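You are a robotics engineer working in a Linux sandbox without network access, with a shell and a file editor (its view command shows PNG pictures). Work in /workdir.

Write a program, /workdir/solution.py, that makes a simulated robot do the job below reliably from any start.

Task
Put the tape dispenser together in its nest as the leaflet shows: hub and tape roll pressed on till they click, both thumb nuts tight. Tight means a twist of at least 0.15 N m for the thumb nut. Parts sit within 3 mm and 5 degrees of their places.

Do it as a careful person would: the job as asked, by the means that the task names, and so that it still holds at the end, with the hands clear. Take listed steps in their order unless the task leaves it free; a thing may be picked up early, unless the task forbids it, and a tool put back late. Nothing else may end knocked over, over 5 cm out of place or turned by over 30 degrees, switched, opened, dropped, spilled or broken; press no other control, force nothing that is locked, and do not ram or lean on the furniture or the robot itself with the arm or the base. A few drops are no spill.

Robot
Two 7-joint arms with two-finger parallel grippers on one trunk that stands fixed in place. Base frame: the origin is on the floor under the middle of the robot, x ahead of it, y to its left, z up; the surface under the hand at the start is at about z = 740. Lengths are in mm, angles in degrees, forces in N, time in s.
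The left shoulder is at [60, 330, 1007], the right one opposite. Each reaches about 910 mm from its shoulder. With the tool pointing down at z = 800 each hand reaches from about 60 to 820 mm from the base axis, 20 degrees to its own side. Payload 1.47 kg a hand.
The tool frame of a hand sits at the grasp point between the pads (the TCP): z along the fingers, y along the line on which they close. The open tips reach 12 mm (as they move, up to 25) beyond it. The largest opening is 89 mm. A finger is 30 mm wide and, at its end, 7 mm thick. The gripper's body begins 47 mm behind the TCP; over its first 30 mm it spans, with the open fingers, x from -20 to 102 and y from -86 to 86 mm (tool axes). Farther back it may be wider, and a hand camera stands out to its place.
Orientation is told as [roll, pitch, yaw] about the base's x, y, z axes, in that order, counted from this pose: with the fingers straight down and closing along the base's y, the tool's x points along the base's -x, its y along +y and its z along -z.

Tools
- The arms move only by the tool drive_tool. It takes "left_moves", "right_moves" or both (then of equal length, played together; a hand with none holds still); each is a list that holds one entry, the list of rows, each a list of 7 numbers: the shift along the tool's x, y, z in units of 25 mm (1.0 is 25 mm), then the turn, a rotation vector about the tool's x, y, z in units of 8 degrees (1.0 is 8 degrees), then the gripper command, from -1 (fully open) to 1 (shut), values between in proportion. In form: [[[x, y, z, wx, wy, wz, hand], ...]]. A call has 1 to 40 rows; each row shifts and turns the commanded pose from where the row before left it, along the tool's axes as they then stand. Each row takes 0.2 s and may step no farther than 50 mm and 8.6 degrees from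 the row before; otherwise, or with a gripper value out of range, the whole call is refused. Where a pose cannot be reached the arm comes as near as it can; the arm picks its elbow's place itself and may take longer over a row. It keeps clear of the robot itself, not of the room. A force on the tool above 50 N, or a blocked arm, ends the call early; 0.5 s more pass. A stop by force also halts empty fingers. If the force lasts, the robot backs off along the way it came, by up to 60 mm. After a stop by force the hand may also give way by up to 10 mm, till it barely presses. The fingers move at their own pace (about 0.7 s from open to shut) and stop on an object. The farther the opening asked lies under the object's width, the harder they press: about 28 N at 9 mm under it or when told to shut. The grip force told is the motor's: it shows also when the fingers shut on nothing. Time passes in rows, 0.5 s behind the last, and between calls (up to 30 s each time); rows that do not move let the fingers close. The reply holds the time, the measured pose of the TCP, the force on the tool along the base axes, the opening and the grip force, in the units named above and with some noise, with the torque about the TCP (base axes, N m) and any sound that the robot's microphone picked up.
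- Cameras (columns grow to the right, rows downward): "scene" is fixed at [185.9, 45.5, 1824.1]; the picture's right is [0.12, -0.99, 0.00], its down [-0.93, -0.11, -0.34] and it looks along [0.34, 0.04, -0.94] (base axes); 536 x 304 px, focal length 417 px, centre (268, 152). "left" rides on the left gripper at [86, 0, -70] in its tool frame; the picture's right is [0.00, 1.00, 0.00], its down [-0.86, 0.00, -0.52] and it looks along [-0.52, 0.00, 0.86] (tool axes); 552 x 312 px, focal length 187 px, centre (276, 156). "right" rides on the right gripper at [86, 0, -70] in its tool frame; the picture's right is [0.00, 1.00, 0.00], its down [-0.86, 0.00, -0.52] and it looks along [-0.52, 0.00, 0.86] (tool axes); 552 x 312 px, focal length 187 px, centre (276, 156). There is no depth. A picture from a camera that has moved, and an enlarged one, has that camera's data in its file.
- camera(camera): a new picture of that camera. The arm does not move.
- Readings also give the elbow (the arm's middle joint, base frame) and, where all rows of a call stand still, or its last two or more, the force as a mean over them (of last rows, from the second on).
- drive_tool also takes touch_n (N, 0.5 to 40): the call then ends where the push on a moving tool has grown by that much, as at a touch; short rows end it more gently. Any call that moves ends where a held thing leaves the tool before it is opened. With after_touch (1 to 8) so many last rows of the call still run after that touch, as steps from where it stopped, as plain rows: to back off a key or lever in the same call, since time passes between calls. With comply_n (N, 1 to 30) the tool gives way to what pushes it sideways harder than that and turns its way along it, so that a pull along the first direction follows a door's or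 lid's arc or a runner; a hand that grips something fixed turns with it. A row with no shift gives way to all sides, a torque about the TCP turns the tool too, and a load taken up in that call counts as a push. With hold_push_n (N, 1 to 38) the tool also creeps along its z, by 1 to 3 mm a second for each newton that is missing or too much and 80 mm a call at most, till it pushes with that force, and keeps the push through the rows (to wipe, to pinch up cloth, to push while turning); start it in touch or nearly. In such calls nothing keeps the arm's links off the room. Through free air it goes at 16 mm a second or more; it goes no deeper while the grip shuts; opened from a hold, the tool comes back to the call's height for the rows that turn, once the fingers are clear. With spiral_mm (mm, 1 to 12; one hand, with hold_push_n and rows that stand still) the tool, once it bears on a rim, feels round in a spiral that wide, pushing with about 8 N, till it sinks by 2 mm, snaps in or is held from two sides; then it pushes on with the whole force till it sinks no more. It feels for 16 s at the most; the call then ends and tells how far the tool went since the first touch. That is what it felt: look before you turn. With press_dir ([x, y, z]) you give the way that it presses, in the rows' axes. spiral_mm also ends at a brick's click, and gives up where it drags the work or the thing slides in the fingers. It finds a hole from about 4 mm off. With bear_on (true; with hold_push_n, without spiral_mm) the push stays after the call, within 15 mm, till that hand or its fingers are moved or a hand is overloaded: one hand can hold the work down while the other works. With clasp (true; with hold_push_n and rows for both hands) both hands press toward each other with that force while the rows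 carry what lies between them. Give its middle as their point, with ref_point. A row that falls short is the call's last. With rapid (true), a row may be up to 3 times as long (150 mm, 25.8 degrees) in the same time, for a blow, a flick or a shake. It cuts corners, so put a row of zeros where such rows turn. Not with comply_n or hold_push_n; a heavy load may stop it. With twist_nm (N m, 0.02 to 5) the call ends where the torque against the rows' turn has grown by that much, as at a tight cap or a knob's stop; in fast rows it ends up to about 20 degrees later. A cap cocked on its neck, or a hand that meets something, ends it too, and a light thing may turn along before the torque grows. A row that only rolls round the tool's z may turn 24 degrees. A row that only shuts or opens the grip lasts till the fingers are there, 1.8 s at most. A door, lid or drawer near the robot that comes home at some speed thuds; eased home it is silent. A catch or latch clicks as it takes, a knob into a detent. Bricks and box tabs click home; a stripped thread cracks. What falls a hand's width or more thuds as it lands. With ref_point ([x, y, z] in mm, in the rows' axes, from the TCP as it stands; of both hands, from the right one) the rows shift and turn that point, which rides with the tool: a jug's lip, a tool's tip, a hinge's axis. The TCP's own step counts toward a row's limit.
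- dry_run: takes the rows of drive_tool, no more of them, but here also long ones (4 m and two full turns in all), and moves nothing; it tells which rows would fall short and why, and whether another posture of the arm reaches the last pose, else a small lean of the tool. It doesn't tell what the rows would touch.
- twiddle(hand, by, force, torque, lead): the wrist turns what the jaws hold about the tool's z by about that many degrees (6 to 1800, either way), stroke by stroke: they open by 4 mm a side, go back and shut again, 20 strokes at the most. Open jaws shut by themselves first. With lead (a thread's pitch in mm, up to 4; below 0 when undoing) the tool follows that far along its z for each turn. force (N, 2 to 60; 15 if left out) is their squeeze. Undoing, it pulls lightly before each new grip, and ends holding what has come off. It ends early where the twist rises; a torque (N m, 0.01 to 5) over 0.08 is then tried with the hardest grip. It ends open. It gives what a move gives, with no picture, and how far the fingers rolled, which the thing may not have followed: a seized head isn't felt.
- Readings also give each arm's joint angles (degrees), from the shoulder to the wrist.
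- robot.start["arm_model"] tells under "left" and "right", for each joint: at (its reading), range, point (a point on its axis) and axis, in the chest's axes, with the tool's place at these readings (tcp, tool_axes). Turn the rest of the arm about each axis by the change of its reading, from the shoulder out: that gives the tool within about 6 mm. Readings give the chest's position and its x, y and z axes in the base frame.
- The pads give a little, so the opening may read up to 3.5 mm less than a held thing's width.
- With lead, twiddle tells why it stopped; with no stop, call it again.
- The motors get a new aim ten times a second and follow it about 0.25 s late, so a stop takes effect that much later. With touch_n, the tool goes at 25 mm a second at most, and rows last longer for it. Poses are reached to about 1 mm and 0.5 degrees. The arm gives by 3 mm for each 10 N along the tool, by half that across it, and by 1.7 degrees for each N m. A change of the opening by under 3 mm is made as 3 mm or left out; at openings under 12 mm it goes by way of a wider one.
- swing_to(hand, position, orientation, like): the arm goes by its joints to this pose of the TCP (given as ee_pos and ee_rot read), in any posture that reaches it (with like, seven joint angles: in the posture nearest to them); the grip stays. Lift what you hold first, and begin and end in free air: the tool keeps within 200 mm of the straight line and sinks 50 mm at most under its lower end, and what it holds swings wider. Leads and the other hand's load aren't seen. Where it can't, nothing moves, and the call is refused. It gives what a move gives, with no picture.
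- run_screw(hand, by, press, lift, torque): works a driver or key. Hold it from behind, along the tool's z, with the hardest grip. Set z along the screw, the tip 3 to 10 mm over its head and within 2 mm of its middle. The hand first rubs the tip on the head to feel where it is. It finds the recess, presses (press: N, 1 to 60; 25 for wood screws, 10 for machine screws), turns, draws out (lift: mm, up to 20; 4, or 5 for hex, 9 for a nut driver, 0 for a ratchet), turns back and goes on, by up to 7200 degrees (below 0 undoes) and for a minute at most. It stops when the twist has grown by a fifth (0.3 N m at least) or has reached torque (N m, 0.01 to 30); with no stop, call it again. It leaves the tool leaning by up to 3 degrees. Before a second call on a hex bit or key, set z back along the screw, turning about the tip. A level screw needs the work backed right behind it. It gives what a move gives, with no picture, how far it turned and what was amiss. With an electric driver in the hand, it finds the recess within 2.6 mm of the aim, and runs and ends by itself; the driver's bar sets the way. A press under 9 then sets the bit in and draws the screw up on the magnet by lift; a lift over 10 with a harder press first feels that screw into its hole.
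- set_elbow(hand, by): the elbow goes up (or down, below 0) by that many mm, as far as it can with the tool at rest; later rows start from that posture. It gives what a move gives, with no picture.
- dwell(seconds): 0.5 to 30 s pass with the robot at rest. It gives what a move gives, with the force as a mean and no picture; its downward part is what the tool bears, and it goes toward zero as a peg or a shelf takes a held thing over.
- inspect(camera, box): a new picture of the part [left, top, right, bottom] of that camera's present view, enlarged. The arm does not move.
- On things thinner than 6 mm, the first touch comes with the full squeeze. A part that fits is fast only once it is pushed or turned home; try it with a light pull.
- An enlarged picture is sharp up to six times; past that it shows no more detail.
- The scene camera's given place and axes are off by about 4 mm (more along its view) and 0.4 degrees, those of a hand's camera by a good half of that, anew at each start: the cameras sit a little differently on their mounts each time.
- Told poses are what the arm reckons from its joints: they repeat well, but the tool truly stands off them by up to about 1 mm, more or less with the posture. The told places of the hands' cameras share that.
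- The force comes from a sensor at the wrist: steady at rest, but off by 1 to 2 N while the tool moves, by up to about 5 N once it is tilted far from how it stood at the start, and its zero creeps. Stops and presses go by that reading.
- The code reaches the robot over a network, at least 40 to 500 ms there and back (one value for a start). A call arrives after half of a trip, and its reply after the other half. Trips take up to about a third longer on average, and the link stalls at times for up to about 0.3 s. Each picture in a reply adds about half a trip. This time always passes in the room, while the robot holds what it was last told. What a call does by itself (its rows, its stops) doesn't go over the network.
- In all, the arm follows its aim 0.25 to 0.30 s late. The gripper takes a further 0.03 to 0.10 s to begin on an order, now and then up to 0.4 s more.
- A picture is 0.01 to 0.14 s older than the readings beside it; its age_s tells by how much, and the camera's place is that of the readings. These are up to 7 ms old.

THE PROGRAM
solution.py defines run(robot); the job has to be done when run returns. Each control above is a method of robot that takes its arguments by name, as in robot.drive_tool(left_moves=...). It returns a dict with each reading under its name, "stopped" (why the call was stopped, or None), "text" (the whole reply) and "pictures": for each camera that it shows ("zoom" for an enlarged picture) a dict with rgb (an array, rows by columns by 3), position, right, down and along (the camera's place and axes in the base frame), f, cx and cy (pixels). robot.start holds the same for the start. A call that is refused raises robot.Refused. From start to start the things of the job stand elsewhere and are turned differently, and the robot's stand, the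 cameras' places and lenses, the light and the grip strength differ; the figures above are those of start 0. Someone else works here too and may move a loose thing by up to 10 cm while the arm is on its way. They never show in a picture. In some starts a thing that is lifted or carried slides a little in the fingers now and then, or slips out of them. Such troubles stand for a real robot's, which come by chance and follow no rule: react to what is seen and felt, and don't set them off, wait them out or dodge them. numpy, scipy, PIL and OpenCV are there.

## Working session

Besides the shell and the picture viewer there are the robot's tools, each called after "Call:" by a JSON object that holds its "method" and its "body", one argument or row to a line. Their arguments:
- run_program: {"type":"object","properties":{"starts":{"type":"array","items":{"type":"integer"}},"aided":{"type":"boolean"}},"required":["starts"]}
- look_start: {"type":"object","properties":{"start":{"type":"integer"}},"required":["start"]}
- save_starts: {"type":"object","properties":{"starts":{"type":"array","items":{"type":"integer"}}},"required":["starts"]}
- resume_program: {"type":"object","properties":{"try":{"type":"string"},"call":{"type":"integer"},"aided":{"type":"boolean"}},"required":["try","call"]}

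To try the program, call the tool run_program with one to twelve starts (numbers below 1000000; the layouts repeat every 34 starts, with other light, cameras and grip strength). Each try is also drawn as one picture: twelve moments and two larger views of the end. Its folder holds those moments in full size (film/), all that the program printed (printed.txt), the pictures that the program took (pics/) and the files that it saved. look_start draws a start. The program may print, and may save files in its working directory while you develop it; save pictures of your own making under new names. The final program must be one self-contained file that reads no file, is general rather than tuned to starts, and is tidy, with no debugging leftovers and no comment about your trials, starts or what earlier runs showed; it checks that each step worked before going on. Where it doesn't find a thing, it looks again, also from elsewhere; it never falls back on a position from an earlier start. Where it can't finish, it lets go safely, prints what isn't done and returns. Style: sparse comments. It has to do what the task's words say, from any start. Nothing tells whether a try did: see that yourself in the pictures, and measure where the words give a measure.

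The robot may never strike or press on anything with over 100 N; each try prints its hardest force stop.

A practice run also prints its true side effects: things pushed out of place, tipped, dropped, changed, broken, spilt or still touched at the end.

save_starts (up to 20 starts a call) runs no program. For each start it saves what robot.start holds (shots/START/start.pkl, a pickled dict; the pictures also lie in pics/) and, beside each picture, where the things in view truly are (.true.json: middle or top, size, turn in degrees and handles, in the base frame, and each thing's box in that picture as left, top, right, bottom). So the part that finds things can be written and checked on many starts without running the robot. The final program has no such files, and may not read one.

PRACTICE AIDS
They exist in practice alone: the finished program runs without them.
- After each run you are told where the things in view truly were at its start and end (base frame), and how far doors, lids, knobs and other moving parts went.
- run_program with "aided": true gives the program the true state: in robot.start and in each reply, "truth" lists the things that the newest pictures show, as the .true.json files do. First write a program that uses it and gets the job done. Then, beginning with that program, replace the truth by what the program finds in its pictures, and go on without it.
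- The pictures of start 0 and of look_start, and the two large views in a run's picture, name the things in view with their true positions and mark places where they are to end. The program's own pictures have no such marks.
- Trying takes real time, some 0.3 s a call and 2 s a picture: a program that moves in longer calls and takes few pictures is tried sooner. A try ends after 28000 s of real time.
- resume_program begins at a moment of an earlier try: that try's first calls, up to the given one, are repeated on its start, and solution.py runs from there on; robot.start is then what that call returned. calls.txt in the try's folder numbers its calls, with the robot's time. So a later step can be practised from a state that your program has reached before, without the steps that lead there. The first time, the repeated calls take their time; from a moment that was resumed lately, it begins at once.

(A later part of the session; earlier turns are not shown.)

Call:
{"method": "resume_program", "body": {
  "try": "048_start180",
  "call": 380,
  "aided": true
}}

```text
start 180: the program ran to its end; ended at 614 s after 54 calls; force stops 0; side effects: none; picture: runs/057_start180/film.png
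truly, at the start (base frame, mm): dispenser frame middle [416.0, 262.0, 776.0], turned -143.0 degrees; guide sleeve middle [556.0, 239.0, 765.0], turned 126.0 degrees; rubber roller middle [731.0, 214.0, 765.0], turned -168.0 degrees; palm cover middle [726.0, 89.0, 765.0], turned 161.0 degrees; side plate middle [364.0, -199.0, 746.0], turned 56.0 degrees; roll hub middle [495.0, -119.0, 759.0], turned 26.0 degrees; spare tape roll middle [584.0, -340.0, 764.0], turned 0.0 degrees; thumb nut middle [748.0, -318.0, 746.0], turned 178.0 degrees; thumb nut middle [598.0, -257.0, 746.0], turned -106.0 degrees
truly, at the end (base frame, mm): dispenser frame middle [593.0, 41.0, 788.0], turned -91.0 degrees; guide sleeve middle [546.0, 69.0, 783.0], turned 110.0 degrees; rubber roller middle [558.0, 94.0, 783.0], turned 102.0 degrees; palm cover middle [626.0, 14.0, 783.0], turned -93.0 degrees; side plate middle [595.0, 80.0, 818.0], turned -91.0 degrees; roll hub middle [590.0, 15.0, 777.0], turned 39.0 degrees; spare tape roll middle [590.0, 15.0, 784.0], turned 29.0 degrees; thumb nut middle [748.0, -318.0, 746.0], turned 178.0 degrees; thumb nut middle [631.0, 57.0, 818.0], turned 140.0 degrees; plate rest middle [710.0, -130.0, 747.0], turned -90.0 degrees; dispenser leaflet middle [906.0, 19.0, 873.0], turned -90.0 degrees
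[(0,88),(1,16)]0 grip 27.7 109.0 [631.5  57.7 841.8]
24 [(0,89),(2,16)]121:-3 [(0,88),(4,17)]241:-1 312:27 315:24 [(0,89),(4,17)]318:23 [(0,88),(4,17)]321:7 324:15 326:16 [(0,89),(4,17)]328:15 [(0,88),(4,18)]330:20
329
```

```bash
cd /workdir && ls && wc -l src/* && cat src/e_job.py
```

```text
build.sh
dev
final.sh
pics
runs
shots
solution.py
src
start0
  192 src/a_geo.py
  107 src/b_parts.py
  318 src/c_vision.py
  218 src/d_arm.py
  785 src/e_job.py
   48 src/z_dev.py
 1668 total


# ---------------------------------------------------------------- the job

Grip = namedtuple("Grip", "point along width play")
Plan = namedtuple("Plan", "cost arm grip hold opening start goal")


def cover_grip(angle, radius=53.8, z=41, width=4.7):
    return Grip((*arc(radius, angle, angle, 1, COVER_AXIS)[0], z), angle + 90, width, 5)


# Where the fingertips take each part, the heading of the held faces, their distance and the room to let go.
GRIPS = {FRAME: [Grip((-75.2, 22.5, 33), 51, 5.9, 8)],
         HUB: [Grip((0, 0, 18), 0, 19.5, 8)],
         TAPE: [Grip((0, side * 42, 30), 0, 15, 8) for side in (1, -1)],
         SLEEVE: [Grip((0, 0, 30), 0, 13, 5)],
         ROLLER: [Grip((0, 0, 28), 0, 28, 6)],
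         COVER: [cover_grip(angle) for angle in (80, 95, 65, 105, 50)],
         PLATE: [Grip((*RIB_MIDDLE, 5), RIB_HEADING, 12, 8), Grip((*RIB_MIDDLE, 5), RIB_HEADING + 90, 30, 6)],
         NUT: [Grip((0, 0, 2.5), 0, 23, 4)]}
# The grip on a toppled part, and how far past its point a corner of the fingers reaches.
RIGHTING = {SLEEVE: (Grip((0, 0, 28), 0, 13, 5), 4.8), ROLLER: (Grip((0, 0, 28), 0, 28, 6), 12),
            COVER: (cover_grip(30, 54.4, 32, 3.2), 10), NUT: (Grip((0, 0, 2.5), 0, 23, 4), 9.8)}
# Each part with its seat in the frame, in the leaflet's order.
STEPS = [(FRAME, (0, 0, 0)), (HUB, (0, 0, 5.7)), (TAPE, (0, 0, 7.7)), (SLEEVE, (*PIN, 5.7)), (ROLLER, (*STUD_A, 5.7)),
         (COVER, (*np.negative(COVER_AXIS), 5.7)), (PLATE, (*PLATE_AT, 57)),
         (NUT, (*STUD_A, 60.5)), (NUT, (*STUD_B, 60.5))]
# How far over its seat a part meets its post, and how far over it the fingers let it go.
ENTRY = {FRAME: 5, HUB: 35.5, TAPE: 36, SLEEVE: 49.5, ROLLER: 67.5, COVER: 67.5, PLATE: 16, NUT: 12.5}
RELEASE = {FRAME: 0, HUB: 2, TAPE: 7, SLEEVE: 0, ROLLER: 0, COVER: 10, PLATE: 2, NUT: 7}
CLEAR_Z = TABLE_Z + 12 + STUD_TOP + 15
THREAD = 6  # turns of 1 mm that a thumb nut runs down
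TIGHT = 0.18
GOOD_MATCH = 0.5


def plain_holds(grips, both_ways=True):
    """Ways to hold a part from above, as (cost, grip, tool pose in the grips' frame), the cheapest first."""
    found, yaws = [], (0, 180) if both_ways else (0,)
    for (rank, grip), yaw, tilt in product(enumerate(grips), yaws, (0, 10, -10, 20, -20, 28, 36, 44, 52)):
        low = 15 * np.sin(np.radians(tilt))
        T = pointing_down(grip.point, grip.along + yaw, tilt) @ pose((low, 0, -tip_reach(grip.width)))
        found.append((abs(tilt) + 2 * rank * both_ways, grip, raised(T, abs(low) - low ** 2 / 15)))
    return sorted(found, key=lambda hold: hold[0])


def shifting_holds(kind, rest):
    """Holds that move a toppled part as it lies: by its two ends or, if it is round, by its sides."""
    lying = raised(kind.lying(rest, np.zeros(3), 0), -TABLE_Z)
    found = plain_holds([Grip((0, 0, 1.7), 0, GRIPS[kind][0].width, 6), Grip((0, 0, 1.7), 90, kind.height, 6)])
    if kind is COVER:
        wall, found = apply(lying, [cover_grip(angle).point for angle in (66, 110, 42, 130)]), []
        for slant in (0, 10, -10, 16, -16):  # a hand that leans sideways reaches farther, but one finger bites less
            finger = pose((0, np.sign(slant) * kind.height / 2, tip_reach(kind.height)))
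            grips = [Grip((x, 0, 3 + abs(slant) / 5 if slant else max(z - 10, 3)), 0, kind.height, 6)
                     for x, _, z in wall if z > 1.2 * abs(slant)]
            found += [(cost + 6 * abs(slant), grip, T @ finger @ pose(R=turn((slant, 0, 0))) @ inv(finger))
                      for cost, grip, T in plain_holds(grips)]
    return [(cost, grip, inv(lying) @ T) for cost, grip, T in sorted(found, key=lambda hold: hold[0])]


def righting_holds(kind):
    """Slanted holds, with which a hand can have the part both lying and standing."""
    (grip, bite), found = RIGHTING[kind], []
    for yaw, tilt in product((0, 180) if kind.turns else (0,), (-44, -35, -27, 46, 55, 63, 70)):
        ahead = np.sign(tilt) * (bite - 15 * np.cos(np.radians(tilt)))
        tip = flat_pose(*grip.point, grip.along + yaw) @ pointing_down((ahead, 0, 0), 0, tilt)
        found.append((0, grip, tip @ pose((0, 0, -tip_reach(grip.width)))))
    return found


def upending_holds():
    """Slanted holds that take an upside-down nut with one corner of the fingers, to stand it on its edge."""
    grip = GRIPS[NUT][0]
    return [(0, grip, NUT.flip @ pointing_down((-1, 0, 1.7), 0, tilt) @ pose((15, 0, -tip_reach(grip.width))))
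            for tilt in (63, 55)]


def holds(kind, start, goal):
    if upside_down(goal):
        return [(cost, grip, kind.flip @ T) for cost, grip, T in plain_holds(GRIPS[kind], False)]
    if kind is NUT and upside_down(start):
        return upending_holds()
    if toppled(start) and kind in RIGHTING:
        return shifting_holds(kind, kind.rest_at(start)) if toppled(goal) else righting_holds(kind)
    return plain_holds(GRIPS[kind], bool(kind.turns))


def spins(kind, T):
    """The poses in which the part lies just as at T."""
    ends = [T] + [T @ kind.flip] * int(toppled(T) and kind in (SLEEVE, ROLLER))
    return [E @ flat_pose(0, 0, 0, yaw) for E in ends for yaw in range(0, 1 if kind.turns else 360, 15)]


class Thing:
    def __init__(self, kind, seat=None):
        self.kind, self.seat, self.pose = kind, seat, None
        self.fitted, self.done, self.turned = False, False, 0

    @property
    def middle(self):
        return apply(self.pose, self.kind.middle)

    @property
    def corners(self):
        return apply(self.pose, self.kind.body.corners)


class Job:
    def __init__(self, robot):
        self.setbacks = (Trouble, robot.Refused, ValueError, cv2.error)
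        self.arms = [Arm(robot, "left"), Arm(robot, "right")]
        self.parts = [Thing(kind, pose(seat)) for kind, seat in STEPS]
        self.frame, self.cover, self.plate = (thing for thing in self.parts if thing.kind in (FRAME, COVER, PLATE))
        self.nest = Thing(NEST)
        self.things = [self.nest, Thing(REST), *self.parts]
        self.leaflet = np.zeros((0, 3))

    def seat(self, thing):
        in_frame = self.frame.fitted and thing is not self.frame
        return (self.frame.pose if in_frame else self.nest.pose @ FRAME_IN_NEST) @ thing.seat

    def covers(self, *without):
        return [(t.pose, t.kind.body) for t in self.parts if t.fitted and t not in without]

    # ------------------------------------------------------------ getting about

    def nearest(self, p, bias=40):
        """The arm nearest to p, with a bias for the one at work."""
        return min(self.arms, key=lambda arm: np.linalg.norm(arm.shoulder - p) + bias * same(arm.aim, arm.home))

    @staticmethod
    def aloft(T, gap=OPEN, load=None):
        """T, raised till the hand and the points it carries pass over everything."""
        low = min(lowest(T, gap), np.inf if load is None else apply(T, load)[:, 2].min())
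        return raised(T, max(CLEAR_Z - low, 0))

    def travel(self, arm, T):
        """Goes to T over everything on the table, turning the hand well in front of the leaflet."""
        for other in self.arms:
            if other is not arm and T is not arm.home and not np.allclose(other.aim, other.home, atol=5):
                self.travel(other, other.home)
        load = apply(arm.held, arm.load.kind.body.corners) if arm.load else None
        ends = [self.aloft(E, arm.gap, load) for E in (arm.aim, T)]
        limit = self.leaflet[:, 0].min(initial=850) - 90
        inner = []
        if angle_between(T, arm.aim) > 30:
            inner = [pose((min(limit - E[0, 3], 0), 0, 0)) @ E for E in ends]
            erect = [self.aloft(straightened(E), arm.gap, load) for E in inner]
            inner = [S if tilt_of(E) > 22 and arm.reaches(S) else E for E, S in zip(inner, erect)]
        route = [arm.aim, ends[0], *inner, ends[1], T]
        arm.move(*[B for A, B in zip(route, route[1:-1]) if not (same(A, B) or same(B, T))], T)
        if not arm.load and abs(arm.joints[2]) > 25:
            arm.swing(T)

    # ------------------------------------------------------------ looking

    def scan(self, arm, x, y, height=390):
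        """A view down on the table round (x, y), from a place that neither folds nor stretches the arm."""
        for stand in range(int(np.clip(x, 490, 770)), 480, -10):
            T = pointing_down((stand, y, TABLE_Z + height), 0, 15 + heading((height, x - stand)))
            T = T @ pose(-arm.eye[:3, 3])
            if T[0, 3] < 600 or arm.reaches(T):
                break
        self.travel(arm, T)
        return arm.look(apply(T @ arm.eye, [(0, -72, 100), (0, 8, 100)]))

    def spot(self, views):
        """Updates the loose things that show in the views."""
        loose = [thing for thing in self.things if not thing.fitted]
        found = [(quality, kind, T, view.camera[:3, 3]) for kind in KINDS if any(t.kind is kind for t in loose)
                 for view in views for quality, T in detect(view, kind) if quality > GOOD_MATCH]
        known = [thing for thing in self.things if thing.fitted]
        for quality, kind, T, eye in sorted(found, key=lambda f: -f[0]):
            points = apply(T, kind.patch.corners[::4])
            if any(t.kind.body.hit(apply(inv(t.pose), eye), apply(inv(t.pose), points), 1.3).mean() > 0.6
                   for t in known if t.kind.colour != "wood" or kind.colour == "wood"):
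                continue
            middle = apply(T, kind.middle)
            twice = distance_to([t.middle for t in known if t.kind is kind], middle) < kind.radius
            if twice or behind(self.leaflet, eye, middle) or abs(middle[1]) > 640:
                continue
            moves = [(25 if t.pose is None else np.linalg.norm(t.middle - middle), k)
                     for k, t in enumerate(loose) if t.kind is kind]
            if moves and (min(moves)[0] <= 25 or (quality > 0.7 and min(moves)[0] < 130)):
                known.append(loose.pop(min(moves)[1]))
                known[-1].pose = T
                note("spot", kind.name, quality, T)

    def survey(self):
        """Finds the nest, the leaflet and the parts, and how each camera sits."""
        views = [self.scan(arm, x, y * arm.sign) for arm in self.arms
                 for x, y in ((410, 300), (590, 300), (750, 300), (720 if arm.sign > 0 else 450, 0))]
        self.leaflet = find_leaflet(views)
        for x, y in ((600, 0), (530, -100), (670, -100), (670, 120), (530, 120)):
            views.append(self.scan(self.arms[y <= 0], x, y))
            quality, nest = max((f for view in views for f in detect(view, NEST)), key=lambda f: f[0], default=(0, 0))
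            if quality > GOOD_MATCH:
                break
        else:
            raise Trouble("the nest was not found")
        self.nest.pose, self.nest.fitted = nest, True
        for arm in self.arms[::-1]:
            away, close = self.nest.middle - arm.shoulder, []
            x, y, _ = self.nest.middle - unit(away * (1, 1, 0)) * max(np.hypot(*away[:2]) - 650, 0)
            for roll, height in ((90, 250), (90, 150), (0, 150), (-90, 150), (-90, 250)):
                self.travel(arm, pointing_down((x, y, TABLE_Z + height), heading(away) + roll))
                close.append(arm.look(self.nest.corners))
            self.nest.pose = calibrate(arm.mount, self.nest.pose, close)
            note("calibrated", arm.side, arm.mount, self.nest.pose, np.mean([agreement(NEST.marks, self.nest.pose, view) for view in close]))
            if np.mean([agreement(NEST.marks, self.nest.pose, view) for view in close]) < GOOD_MATCH:
                arm.mount[:] = 0
                raise Trouble(f"the {arm.side} camera does not make out the nest")
        self.spot(views)
        note("survey", self.leaflet.min(0, initial=9999), self.leaflet.max(0, initial=0), views=views, items=[(t.pose, t.kind) for t in self.things if t.pose is not None])

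    def views_of(self, p, radius, covers=()):
        """Up to three views, from places well apart, down on what lies round the point p."""
        arm, options, eyes, views = self.nearest(p), [], [], []
        for x, y, roll, tilt in product(range(-200, 121, 40), range(-120, 121, 40), (0, 60, -60), (15, 30, 45)):
            eye = np.array([p[0] + x, p[1] + y, TABLE_Z + 250])
            T = pointing_down(eye, heading(eye - arm.shoulder) + roll, tilt) @ pose(-arm.eye[:3, 3])
            u, v, w = apply(inv(T @ arm.eye), p)
            if abs(u) < w and -0.55 * w < v < 0.1 * w:
                options.append((np.hypot(x, y) + abs(roll) + 2 * tilt, eye, T))
        for _, eye, T in sorted(options, key=lambda option: option[0]):
            if len(eyes) < 3 and distance_to(eyes, eye) > 75 and self.rate(arm, T, OPEN, self.leaflet, 10):
                self.travel(arm, T)
                eyes.append(eye)
                views.append(arm.look(p + grid((radius, radius), (radius, radius))[:, :3], covers))
        return views

    def examine(self, kind, T):
        """Looks closely whether a part lies at about T. Gives the quality and its pose."""
        views = self.views_of(apply(T, kind.middle), kind.radius + 5)
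        if len(views) < 2:
            return 0, T
        quality, T = fit_freely(kind, T, views)
        note("examine", kind.name, quality, T, views=views, items=[(T, kind)])
        return quality, T

    def search(self, thing, near):
        """Looks for a part from one place after another, starting nearest to where it was."""
        kind, seat, thing.pose = thing.kind, self.seat(thing), None
        others = [(t.pose, t.kind.body) for t in self.parts if t.pose is not None and t.kind.colour == kind.colour]
        others += [(self.nest.pose, Shape((12, 17, *RIM)))] * (kind.colour == "grey")
        places = [(x, y) for x in (380, 510, 640, 770, 890) for y in range(-450, 451, 100)]
        views, tried, best = [], [], (0, None)
        guesses = [(1, raised(seat, 6))] if distance_to(near, seat[:3, 3]) < 60 else []
        for x, y in sorted(places, key=lambda p: np.hypot(*(p - near[:2]))):
            views.append(self.scan(self.arms[int(y + 110 * np.sign(near[1]) < 0)], x, y, 350))
            self.spot(views[-1:])
            note("search", kind.name, x, y, views=views[-1:], items=[(t.pose, t.kind) for t in self.things if t.pose is not None])
            guesses += detect_fallen(views, kind, others, self.leaflet)
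            guesses += [] if thing.pose is None else [(0.9, thing.pose)]
            thing.pose, enough = None, max(0.75 - 0.01 * len(views), 0.55)
            for quality, T in sorted(guesses, key=lambda guess: -guess[0]):
                fresh = distance_to(tried, apply(T, kind.middle)) > 4
                if fresh and best[0] < enough and quality > max(0.7 - 0.05 * len(views), 0.35):
                    tried.append(apply(T, kind.middle))
                    best = max(best, self.examine(kind, T), key=lambda found: found[0])
< truncated lines 280-498 >
...(apply(seat, kind.body.corners), self.covers(self.frame, thing))
            T, (match,) = fit(marks, seat, [view], (0.5, 0.5, 4, 0.2, 0.2, 3 if kind.turns else 0), 3, pivot,
                              grid((1, 1), (1, 1), (20, 1), 0, 0, (6, 1.5) if kind is COVER else 0))
            note("confirm", inv(seat) @ T, match, views=[view], items=[(T, kind)])
            if match > GOOD_MATCH - 0.15:
                thing.fitted = True
                thing.pose = flat_pose(*T[:2, 3], seat[2, 3], heading(T[:, 0])) if kind is FRAME else seat
                return T[2, 3] - seat[2, 3]
        thing.fitted, thing.turned = False, 0
        raise Trouble(f"the {kind.name} is not at its seat")

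    def bring(self, thing, aside=False):
        """One pick of the part, which takes it to its seat or to a free spot on the way there. Where no hand
        gets at it, a neighbour is moved instead. Tells whether the part was moved."""
        goal = raised(self.seat(thing), RELEASE[thing.kind])
        plan = not (aside or toppled(thing.pose)) and self.plan(thing, thing.pose, [goal])
        relay = (not plan or plan.cost > 33 or lean(thing.pose) > 20) and self.relay(thing, goal)
        plan = relay or plan
        if not plan:
            near = [t for t in self.parts if t is not thing and not t.fitted and t.pose is not None
                    and distance_to(t.corners, thing.middle) < 80]
            if aside or not near:
                raise Trouble(f"no hand can take the {thing.kind.name}")
            self.persist(lambda t: self.bring(t, True), min(near, key=lambda t: distance_to(t.corners, thing.middle)))
            return False
        note("plan", thing.kind.name, "relay" if relay else "", plan.cost, plan.arm.side, plan.grip.along, tilt_of(plan.hold), plan.opening, plan.goal)
        if not self.sight(thing, plan):
            return False
        self.pick(thing, plan)
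        if relay:
            self.set_down(plan.arm, plan.goal)
            if np.allclose(plan.goal[2, :3], ON_END[2]):
                self.search(thing, thing.middle)
        else:
            self.insert(thing, plan)
            self.rise(thing)
        return True

    # ------------------------------------------------------------ driving home

    def stances(self, thing, tip, gap, step=15):
        """For each arm and heading, the cost and the pose of an upright hand with its fingertips at `tip`."""
        points = self.obstacles(thing, tip)
        for arm in self.arms:
            ahead = heading(tip - arm.shoulder)
            poses = [pointing_down(tip + tip_reach(gap) * UP, ahead + roll) for roll in range(-135, 136, step)]
            yield arm, [(self.rate(arm, T, gap, points, 2, 40), T) for T in poses]

    def press_home(self, thing):
        kind = thing.kind
        gap = 0 if kind is HUB else OPEN
        top = apply(thing.pose, UP * kind.height)
        options = [(cost + np.linalg.norm(T - arm.aim) / 100, arm, T)
                   for arm, rated in self.stances(thing, top, gap) for cost, T in rated if cost]
        if not options:
            raise Lost(f"no hand can press the {kind.name}")
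        _, arm, T = min(options, key=lambda option: option[0])

        def clicked():
            return any(sound in a.heard for a in self.arms for sound in ("snap", "click"))

        self.travel(arm, self.aloft(T))
        arm.jaws(gap)
        arm.settle(raised(T, 24))
        if arm.feel(-32 * UP, 4, 3):
            raise Trouble(f"the {kind.name} is not where it was put")
        note("top", arm.tool[2, 3] - T[2, 3])
        arm.press(clicked)
        note("pressed", clicked(), arm.tool[2, 3] - T[2, 3])
        self.let_go(arm)
        if not clicked():
            raise Trouble(f"the {kind.name} has not clicked")

    def seated(self):
        """Measures where the assembled dispenser is. Tells whether it sits in the nest."""
        views = self.views_of(self.nest.middle, 135)
        nest, _ = fit(NEST.marks, self.nest.pose, views, (1, 1, 1, 0, 0, 0.2))
        T, _ = fit(ASSEMBLED_MARKS[1:], raised(self.seat(self.frame), 2), views, (9, 9, 3, 0, 0, 0), 3,
                   tries=grid((60, 1.5), (60, 1.5)))
        T = max((T @ flat_pose(0, 0, 0, yaw) for yaw in range(-100, 100)),
                key=lambda F: sum(agreement(ASSEMBLED_MARKS[:1], F, view) for view in views))
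        T, match = fit(ASSEMBLED_MARKS, T, views, (2, 2, 2, 1, 1, 2))
        off = np.abs(apply(inv(nest @ FRAME_IN_NEST) @ T, FRAME.body.corners) - FRAME.body.corners).max()
        note("seated", inv(self.nest.pose) @ nest, inv(nest @ FRAME_IN_NEST) @ T, off, match, views=views, shapes=[(T, s.source) for s, _ in ASSEMBLED_MARKS])
        if match.mean() < GOOD_MATCH - 0.1:
            raise Trouble("the dispenser was not found")
        for thing in self.parts:
            if thing.fitted:
                thing.pose = (self.seat(self.frame) if off < 2.8 else T) @ thing.seat
        return off < 2.8

    def reseat(self, plate):
        """Tells whether the dispenser sits in the nest. If it rides on the rim, it is set back by the plate's rib."""
        if self.seated():
            return True
        plan = self.plan(plate, plate.pose, [self.seat(self.frame) @ plate.seat])
        if not plan:
            raise Trouble("no hand can put the dispenser back into its nest")
        arm = plan.arm
        note("plan", "dispenser", plan.cost, plan.arm.side, plan.grip.along, tilt_of(plan.hold), plan.opening, plan.goal)
        self.travel(arm, self.aloft(plan.start @ plan.hold))
        self.pick(plate, plan)
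        arm.load, home = None, plan.goal @ inv(arm.held)
        arm.settle(raised(home, 7))
        arm.feel(-9 * UP, 8, 2.5)
        note("down", inv(home) @ arm.tool, arm.force)
        if arm.tool[2, 3] > home[2, 3] + 2:
            arm.spiral()
            note("spiral", inv(home) @ arm.tool, arm.force)
        self.let_go(arm, plan.grip.play)
        return False

    def tighten(self, nut):
        """Runs the nut down in strokes that keep the fingers clear of the plate's rib, till it is tight."""
        if nut.turned:
            self.persist(self.reseat, self.plate)
            self.rise(nut)
        grip = GRIPS[NUT][0]
        gap = grip.width + grip.play
        arcs = [(arm, [T for _, T in run]) for arm, rated in self.stances(nut, apply(nut.pose, 4 * UP), gap, 3)
                for free, run in groupby(rated, lambda r: bool(r[0])) if free]
        arm, arc_poses = max(arcs, key=lambda a: min(len(a[1]), 49) - abs(a[0].roll(a[1][len(a[1]) // 2])) / 100
                             - np.linalg.norm(a[1][0] - a[0].aim) / 200)
        middle, stroke = arc_poses[len(arc_poses) // 2], min(3 * (len(arc_poses) - 1), 144)
        self.travel(arm, self.aloft(middle))
        first = middle @ flat_pose(0, 0, 0, -stroke / 2)

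        def thread_left():
            return max(THREAD - nut.turned / 360, 0)

        def twist(angle, step, torque):
            """One stroke. Tells whether it met that torque."""
            nonlocal first
            unloaded = arm.force
            arm.jaws(0)
            free = arm.play([arm.aim @ flat_pose(0, 0, a / 360, a) for a in steps(0, angle, step)], twist_nm=torque)
            angle = turn_vector(first[:3, :3].T @ arm.tool[:3, :3])[2]
            nut.turned += angle
            note("stroke", nut.turned, angle, free, arm.force - unloaded, arm.gap, arm.heard)
            if abs(arm.gap - grip.width) > 3 or not (free or "torque" in arm.stopped):
                raise Trouble("the thumb nut has jumped")
            first = pose(0.1 * free * np.clip(arm.force - unloaded, -3, 3) * (1, 1, 0)) @ first
            arm.jaws(gap)
            arm.play([raised(first, thread_left()) @ flat_pose(0, 0, 0, a) for a in steps(angle, 0, 22)])
            return not free

        arm.asked_gap = gap + 2
        arm.settle(raised(first, 20))
        if not arm.feel((thread_left() - 20) * UP):
            raise Trouble("the fingers met something at the thumb nut")
        limit, tight = max(nut.turned + 180, (THREAD + 0.5) * 360), False
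        while nut.turned < limit and not tight:
            if twist(stroke, 23 if thread_left() > 1 else 6, 0.12) and twist(30, 2, TIGHT):
                for _ in range(3):
                    twist(14, 2, 0.35)
                tight = twist(30, 2, TIGHT)
        self.let_go(arm)
        if not (tight and self.seated() and (self.rise(nut) < 2 or thread_left() < 0.5)):
            raise Trouble("the thumb nut does not get tight")

    def cover_angle(self, cover, arm):
        """How far the cover, which swings freely on its stud, stands out from its place."""
        above = apply(self.seat(cover), (0, 0, 150))
        self.travel(arm, pointing_down(above, heading(above - arm.shoulder)) @ pose((-50, 0, 0)))
        self.sight_seat(cover, arm)
        seat = self.seat(cover)
        view = arm.look(apply(seat, COVER.body.corners), self.covers(self.frame, cover))
        T, _ = fit([(face(50, COVER_WALL), PLAIN)], seat, [view], (0.3, 0.3, 0.3, 0, 0, 4), 1,
                   seat @ pose((*COVER_EYE, 0)), grid(0, 0, 0, 0, 0, (8, 0.4)))
        note("cover", inv(seat) @ T, _, views=[view], shapes=[(T, face(50, COVER_WALL).source)])
        return heading((inv(seat) @ T)[:, 0])

    def nudge(self, cover, arm, angle, goal, gap=50):
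        """Swings the cover from one angle to another with one pad: inward by its back, outward by its free end."""
        at, middle, yaw = (45, (56 - gap / 2, 0), 90) if angle > 0 else (22.5, (64.9 - 0.9 * angle, gap / 2), 0)
        eye = pose((*COVER_EYE, 0))
        hand = inv(eye) @ flat_pose(*COVER_AXIS, 44 + tip_reach(gap), at) @ pointing_down((*middle, 0), yaw)
        touch, end = (self.seat(cover) @ eye @ flat_pose(0, 0, 0, a) @ hand for a in (angle, goal))
        run_up, spin = touch[:3, :3] @ (2.5, 4, 0), flat_pose(0, 0, 0, 180 * (abs(arm.roll(end)) > 90))
        arm.asked_gap = gap
        self.travel(arm, self.aloft(pose(run_up) @ touch @ spin, gap))
        arm.settle(pose(run_up + 11 * UP) @ touch @ spin)
        arm.feel(-11 * UP, 6)
        note("nudge down", inv(touch @ spin) @ arm.tool, arm.force)
        if arm.tool[2, 3] < touch[2, 3] + 3.5:
            arm.play(arm.line(arm.aim, touch @ spin, 2) + arm.line(touch @ spin, end @ spin, 1), touch_n=10)
            note("nudge", inv(end @ spin) @ arm.tool, arm.force)
            arm.withdraw(run_up)
        self.let_go(arm)

    def align_cover(self, cover):
        arm, goals = self.nearest(apply(cover.pose, cover_grip(45).point), 0), [0, 0]
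        angle = self.cover_angle(cover, arm)
        for _ in range(4):
            if abs(angle) < 1.2:
                return
            inward = int(angle > 0)
            self.nudge(cover, arm, angle, goals[inward])
            angle = self.cover_angle(cover, arm)
            goals[inward] -= np.clip(angle, -1, 1)
        raise Trouble("the palm cover stands askew")

    # ------------------------------------------------------------ the whole

    def recover(self):
        """Frees the hands after a setback; a part that is still held goes back to where it lay."""
        for arm in self.arms:
            if not (arm.load and arm.gap < 1):
                arm.balked.append(arm.tool)
            if arm.load and arm.gap > 1:
                arm.withdraw(10 * UP)
                self.set_down(arm, arm.load.pose)
            elif arm.load:
                arm.load.pose = arm.tool @ arm.held
            self.let_go(arm)

    def persist(self, step, thing):
        """Repeats a step on a part till it is through, finding the part anew after each setback."""
        near, setback, history = self.nest.middle, None, []
        for _ in range(16):
            try:
                if setback:
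                    self.recover()
                if thing.pose is not None:
                    near = thing.middle
                if not thing.fitted and (setback or thing.pose is None):
                    setback = None
                    self.search(thing, near)
                    near = thing.middle
                if step(thing):
                    return
            except self.setbacks as trouble:
                note("TROUBLE", trouble, "" if isinstance(trouble, Trouble) else _tb.format_exc())
                setback = trouble
                history.append(str(trouble))
                if history.count(history[-1]) > 3:
                    break
        raise Lost(setback or f"the {thing.kind.name} could not be taken")

    def clear_away(self, thing):
        """Takes a part out of the room that the dispenser needs."""
        room = Shape((0, 90, grown(FRAME_OUTLINE, 16)))
        points = apply(inv(self.seat(self.frame)) @ thing.pose, thing.kind.body.points)
        thing.fitted = False
        if not room.hit(1e4 * UP, points, 1).any():
            return True
        self.bring(thing, aside=True)
        return False

    def install(self, thing):
        if not thing.fitted:
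            self.bring(thing)
        if thing.fitted:
            finish = {HUB: self.press_home, TAPE: self.press_home, COVER: self.align_cover, NUT: self.tighten}
            if thing.kind in finish:
                finish[thing.kind](thing)
            for arm in self.arms:
                arm.heard = ""
            thing.done = True
        return thing.done

    def begin(self):
        for arm in self.arms:
            y = arm.sign * np.clip(arm.sign * arm.tool[1, 3], 300, 450)
            arm.move(pose((400, y, TABLE_Z + 320), arm.tool[:3, :3]))
        for arm in self.arms:
            arm.swing(arm.home)
        self.survey()

    def do(self):
        try:
            self.begin()
        except self.setbacks:
            note("TROUBLE", _tb.format_exc())
            self.begin()
        for thing in self.parts[1:]:
            if thing.pose is not None or thing.kind is not NUT:  # a nut can lie hidden under the plate
                self.persist(self.clear_away, thing)
        for thing in self.parts:
            self.persist(self.install, thing)
        self.cover.done = False  # tightening can shake it out of place
        self.persist(self.install, self.cover)

    def park(self):
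        """Puts down what is still held and takes the hands away."""
        for arm in sorted(self.arms, key=lambda a: not a.load):
            try:
                if arm.load:
                    self.recover()
                self.let_go(arm)
                self.travel(arm, arm.home)
            except self.setbacks as trouble:
                print(f"The {arm.side} arm is not parked: {trouble}.")


def run(robot):
    job = Job(robot)
    try:
        job.do()
    except (Lost, *job.setbacks) as trouble:
        note("Lost:", trouble)
        print(f"Stopped: {trouble}.")
    job.park()
    left = [thing.kind.name for thing in job.parts if not thing.done]
    print(f"Not done: {', '.join(left)}." if left else "The dispenser is assembled.")
```

```bash
cd /workdir && cat src/d_arm.py && cat src/z_dev.py && cat build.sh final.sh
```

```text
# ---------------------------------------------------------------- arms

OPEN = 89.0
FINGERS_DOWN = np.diag([-1.0, 1.0, -1.0])


class Trouble(Exception):
    """A step did not go as it should, and may be tried again."""


class Lost(Exception):
    """The job can't go on."""


def tip_reach(gap):
    """How far the fingertips stand beyond the TCP; they swing on 55 mm links."""
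    return np.sqrt(55 ** 2 - (35.5 - (OPEN - gap) / 2) ** 2) - 30


def hand_boxes(gap):
    """The hand as boxes (x0, x1, y0, y1, z0, z1) in the tool frame, the fingers first."""
    tip, y = tip_reach(gap), gap / 2
    finger = [(-15, 15, y, y + 7.5, tip - 20, tip), (-15, 15, y, y + 12, tip - 45, tip - 20),
              (-19, 19, y, y + 32, -70, tip - 45)]
    mirrored = [(x0, x1, -y1, -y0, z0, z1) for x0, x1, y0, y1, z0, z1 in finger]
    knuckle = 53 + 0.4 * gap
    return np.array(finger + mirrored + [(-25, 25, -52, 52, -80, -47), (-12, 12, -knuckle, knuckle, -72, tip - 54),
                                         (30, 104, -17, 17, -125, -65), (-53, 45, -56, 56, -300, -77)], float)


def clearance(T, gap, points):
    """The least distance from the hand at pose T to any of the points."""
    P = apply(inv(T), points)
    boxes = hand_boxes(gap)
    outside = np.maximum(np.maximum(boxes[:, None, ::2] - P, P - boxes[:, None, 1::2]), 0)
    return np.sqrt((outside ** 2).sum(2).min(initial=1e6)) if lowest(T, gap) > TABLE_Z + 0.5 else 0.0


def lowest(T, gap):
    """The height of the hand's lowest point."""
    boxes = hand_boxes(gap)
    return T[2, 3] + np.minimum(boxes[:, ::2] * T[2, :3], boxes[:, 1::2] * T[2, :3]).sum(1).min()


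def pointing_down(p, yaw, tilt=0.0):
    """A tool pose with the camera toward `yaw`; `tilt` swings the fingers toward the camera's side."""
    return pose(p, turn((0, 0, yaw + 180)) @ FINGERS_DOWN @ turn((0, tilt, 0)))


def tilt_of(T):
    return 180 - lean(T)


def straightened(T):
    """The nearest tool pose with the fingers straight down."""
    return pose(T[:3, 3], turn(unit(np.cross(UP, T[:3, 2])) * tilt_of(T)) @ T[:3, :3])


class Arm:
    def __init__(self, robot, side):
        self.robot, self.side, self.sign = robot, side, 1 if side == "left" else -1
        self.model = {key: np.array(robot.start["arm_model"][side][key], float)
                      for key in ("at", "point", "axis", "tcp", "tool_axes")}
        self.chest = pose(robot.start["chest position"], np.array(robot.start["chest axes"], float).T)
        self.shoulder = apply(self.chest, self.model["point"][0])
        self.heard, self.load, self.held, self.balked = "", None, None, []
        self.read(robot.start)
        self.aim, self.asked_gap = self.tool, OPEN
        picture = robot.start["pictures"][side]
        self.eye = inv(self.tool) @ camera_pose(picture)
        self.f, self.picture_size = picture["f"], np.array(picture["rgb"].shape[1::-1])
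        self.white, self.mount = white_point(picture), np.zeros(6)
        self.home = pointing_down((380, 450 * self.sign, TABLE_Z + 300), 0)

    def read(self, reply):
        def own(name):
            return np.array(reply[f"{self.side}_{name}"], float)
        R = Rotation.from_euler("xyz", own("ee_rot"), degrees=True).as_matrix() @ FINGERS_DOWN
        self.tool, self.gap, self.joints = pose(own("ee_pos"), R), float(own("finger_gap")), own("joint angles")
        self.force, self.stopped = own("contact_force"), reply.get("stopped")
        self.heard += str(reply.get("heard") or "")

    def outward(self, T):
        away = T[:3, 3] - self.shoulder
        return unit(away - T[:3, 2] * (away @ T[:3, 2]))

    def roll(self, T):
        """The last joint's angle at pose T, counter-clockwise from above."""
        return heading(self.outward(T) @ T[:3, :3])

    def reaches(self, T):
        """Whether the arm takes pose T with its elbow and wrist well bent, clear of the other arm."""
        wrist = T[:3, 3] - 247 * T[:3, 2] - 76 * self.outward(T) - self.shoulder
        span, out = np.linalg.norm(wrist), np.hypot(*wrist[:2])
        if span > 640 or out < 150 or abs(self.roll(T)) > 150 or T[1, 3] * self.sign < -200:
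            return False
        slope = np.arctan2(wrist[2], out) - np.arccos((351 ** 2 + span ** 2 - 298 ** 2) / (702 * span)) - 0.22
        pointing = np.arctan2(T[2, 2], T[:2, 2] @ wrist[:2] / out)
        return np.degrees(slope - pointing) > 8

    def posture(self, T):
        """Joint angles for pose T with the elbow straight up."""
        def miss(x):
            tool = pose(self.model["tcp"], self.model["tool_axes"].T)
            changes = np.insert(x, 2, 0) - self.model["at"]
            for point, axis, change in reversed(list(zip(self.model["point"], self.model["axis"], changes))):
                tool = pose(point, turn(axis * change)) @ pose(-point) @ tool
            off = inv(T) @ self.chest @ tool
            return np.r_[off[:3, 3], 5 * turn_vector(off[:3, :3])]
        way = self.model["axis"][0][2]
        guess = [way * heading(T[:3, 3] - self.shoulder), 20, 100, 0, 60, -way * self.roll(T)]
        return np.insert(least_squares(miss, guess).x, 2, 0)

    def swing(self, T):
        angles = Rotation.from_matrix(T[:3, :3] @ FINGERS_DOWN).as_euler("xyz", degrees=True)
        self.read(self.robot.swing_to(hand=self.side, position=T[:3, 3].tolist(), orientation=angles.tolist(),
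                                      like=self.posture(T).tolist()))
        self.aim = self.tool if self.stopped else T

    def play(self, poses, **options):
        """Drives through the poses, one a row. Tells whether they all ran."""
        for first in range(0, len(poses), 40):
            rows = []
            for T in poses[first:first + 40]:
                step, self.aim = inv(self.aim) @ T, T
                rows.append(np.r_[step[:3, 3] / 25, turn_vector(step[:3, :3]) / 8, 1 - 2 * self.asked_gap / OPEN])
            self.read(self.robot.drive_tool(**{f"{self.side}_moves": [np.array(rows).tolist()]}, **options))
            if self.stopped:
                self.aim = self.tool
                return False
        return True

    def line(self, A, B, stride=48.0):
        """Poses from A to B that start and end gently and turn the way the wrist can."""
        yaw = self.roll(B) - self.roll(A) + heading(B[:3, 3] - self.shoulder) - heading(A[:3, 3] - self.shoulder)
        yaw += turn_vector(turn(-yaw * UP) @ B[:3, :3] @ A[:3, :3].T)[2]
        rest, shift = turn_vector(turn(-yaw * UP) @ B[:3, :3] @ A[:3, :3].T), B[:3, 3] - A[:3, 3]
        length = max(np.linalg.norm(shift) / stride, np.linalg.norm(yaw * UP + rest) / 8.4)
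        paces = [0.25]
        while sum(paces) < length:
            paces.insert(len(paces) // 2, 0.55 if len(paces) < 3 else 1.0)
        return [pose(A[:3, 3] + t * shift, turn(t * yaw * UP) @ turn(t * rest) @ A[:3, :3])
                for t in np.cumsum(paces) / sum(paces)]

    def move(self, *goals, stride=48.0, **options):
        poses = [T for A, B in zip((self.aim,) + goals, goals) for T in self.line(A, B, stride)]
        if not self.play(poses + poses[-1:], **options):
            raise Trouble(f"the {self.side} arm was stopped: {self.stopped}")
        if np.linalg.norm(self.tool[:3, 3] - self.aim[:3, 3]) > 8:
            self.aim = self.tool
            raise Trouble(f"the {self.side} arm fell short")

    def lower(self, T):
        """Goes down among the things, slowly enough to stop at a touch."""
        self.move(T, touch_n=10)

    def settle(self, T):
        """Comes down to T in steps, each of which takes out what the one before missed by."""
        offset = np.zeros(3)
        for go, rise in ((self.lower, 9), (self.move, 6), (self.move, 3), (self.move, 0)):
            go(pose(offset + rise * UP) @ T)
            miss = (T[:3, 3] - self.tool[:3, 3]) * (1, 1, 0)
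            offset += 0.7 * miss
        note("settled", miss, offset)

    def feel(self, shift, force=4.0, stride=4.0):
        """Shifts the tool till it touches something. Tells whether it got all the way."""
        return self.play(self.line(self.aim, pose(shift) @ self.aim, stride), touch_n=force)

    def spiral(self):
        """Presses down lightly and feels round till the load sinks in."""
        self.play([self.aim] * 10, hold_push_n=8, spiral_mm=4, press_dir=(-self.tool[2, :3]).tolist())
        self.aim = self.tool

    def withdraw(self, shift):
        """Backs out of a contact; the command may have run ahead of the tool there."""
        goal = pose(shift) @ self.tool
        for _ in range(3):
            self.play(self.line(self.aim, goal, 12) + [goal] * 2)
            if np.linalg.norm(self.tool[:3, 3] - goal[:3, 3]) < 1.5:
                break
            self.aim = self.tool

    def press(self, done):
        """Presses down ever harder till `done`, steering against the way the arm bends under the load."""
        start, outward = self.aim, self.outward(self.tool)
        for force in (8, 14, 20, 25, 30, 34, 38, 40, 42):
            more = force - self.force[2]
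            shift = 0.2 * self.force * (1, 1, 0) - more * (0.27 * outward + 0.7 * UP * (force > 38))
            T = pose(self.aim[:3, 3] + shift, turn(0.06 * more * np.cross(UP, outward)) @ self.aim[:3, :3])
            push = {"hold_push_n": force, "bear_on": True} if force <= 38 else {}
            if not self.play(self.line(self.aim, T, 1.2) + [T] * 2, **push) or done():
                break
        self.play(self.line(self.aim, raised(start, 0.85 * max(self.force[2], 0)), 6))
        self.aim = start

    def jaws(self, gap):
        self.asked_gap = float(np.clip(gap, 0, OPEN))
        self.play([self.aim])

    def look(self, at=None, covers=()):
        """A view from the hand's camera, enlarged on the points `at` if given."""
        if at is None:
            reply, name = self.robot.camera(camera=self.side), self.side
        else:
            Q, size = apply(inv(self.tool @ self.eye @ small_move(self.mount)), at), self.picture_size
            pixels = np.clip(Q[:, :2] / np.maximum(Q[:, 2:], 1) * self.f + size / 2, 0, size)
            half = size / 2 * np.clip(((np.ptp(pixels, axis=0) + 20) / size).max(), 1 / 6, 1)
            middle = np.clip((pixels.min(0) + pixels.max(0)) / 2, half, size - half)
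            window = np.round(np.r_[middle - half, middle + half]).astype(int).tolist()
            reply, name = self.robot.inspect(camera=self.side, box=window), "zoom"
        picture = reply["pictures"][name]
        self.tool = camera_pose(picture) @ inv(self.eye)
        fingers = Shape(*[(z0, z1 + 1, box(x0 - 1, x1 + 1, y0 - 0.5, y1 + 2))
                          for x0, x1, y0, y1, z0, z1 in hand_boxes(self.gap)[:7]])
        return View(picture, self.white, self.mount, [(self.tool, fingers), *covers])


import warnings; warnings.simplefilter("ignore")
import pickle as _pk, traceback as _tb, time as _time
_LOG, _NOTES, _TRUTH = [], [], {}
def _fmt(x):
    if isinstance(x, np.ndarray) and x.shape == (4, 4):
        return '<%.1f %.1f %.1f|%.1f %.1f %.1f>' % (*x[:3, 3], *Rotation.from_matrix(x[:3, :3]).as_euler('xyz', degrees=True))
    if isinstance(x, (np.ndarray, list, tuple)): return '[' + ' '.join(_fmt(y) for y in x) + ']'
    if isinstance(x, (float, np.floating)): return '%.2f' % x
    return str(x)
_init = View.__init__
def _init2(self, picture, white, *a, **k):
    _init(self, picture, white, *a, **k); self.picture = {**picture, 'white': white}
View.__init__ = _init2
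def note(*a, views=None, items=(), **k):
    _LOG.append('# ' + ' '.join(_fmt(x) for x in a) + (' @%d' % len(_NOTES) if views else ''))
    if views:
        _NOTES.append(dict(tag=a[0], views=[(v.picture, v.mount.copy(), [(T, s.source) for T, s in v.covers]) for v in views],
                           items=[(T, kind.name) for T, kind in items], **k))
class _Spy:
    def __init__(s, r): s.r, s.start, s.Refused, s.n = r, r.start, r.Refused, 0
    def __getattr__(s, name):
        def call(**k):
            s.n += 1
            a = ' '.join('%s=%s' % (q, len(v[0]) if q.endswith('moves') else _fmt(v)) for q, v in k.items())
            try: r = getattr(s.r, name)(**k)
            except s.Refused as e:
                _LOG.append('%d %s %s REFUSED %s' % (s.n, name, a, e)); raise
            h = k.get('hand') or k.get('camera') or ('left' if 'left_moves' in k else 'right')
            keys = set(r)
            extra = [l for l in r['text'].splitlines() if not l.startswith(('left joints allow', 'right joints allow', 'left_', 'right_', 't:', 'chest', 'truth', 'stops so far'))]
            extra = ['TOUCH' if 'changed by as much as was asked' in l else l for l in extra]
            _LOG.append('%d %s %s -> t=%s %s | %s' % (s.n, name, a, r.get('t'), ' '.join(str(r.get(h + '_' + q)).replace(' ', '') for q in ('ee_pos', 'ee_rot', 'contact_force', 'wrist_torque', 'finger_gap', 'joint angles')) if name not in ('inspect', 'camera') else '', ' / '.join(extra) if name not in ('inspect', 'camera') else ''))
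            for t in r.get('truth') or []:
                key = (t['name'], tuple(t['centre']), t['tilt'], t['yaw'])
                if key not in _TRUTH:
                    _TRUTH[key] = 1; _LOG.append('  truth %s %s tilt %s yaw %s' % key)
            return r
        return call
_run = run
def run(robot):
    t0 = _time.process_time()
    try: _run(_Spy(robot))
    except Exception:
        _LOG.append(_tb.format_exc()); print(_LOG[-1][-500:])
    _LOG.append('# cpu %.0f' % (_time.process_time() - t0))
    open('log.txt', 'w').write('\n'.join(_LOG) + '\n'); _pk.dump(_NOTES, open('notes.pkl', 'wb'))
#!/bin/sh
cd /workdir && cat src/[a-z]_*.py > solution.py && python -c "import solution"
#!/bin/sh
cd /workdir && cat src/[a-y]_*.py | grep -vE '^\s+note\(' > ${1:-solution.py} && python -m py_compile ${1:-solution.py} && awk 'length>120{print "long",NR}' ${1:-solution.py} && wc -l ${1:-solution.py}
```

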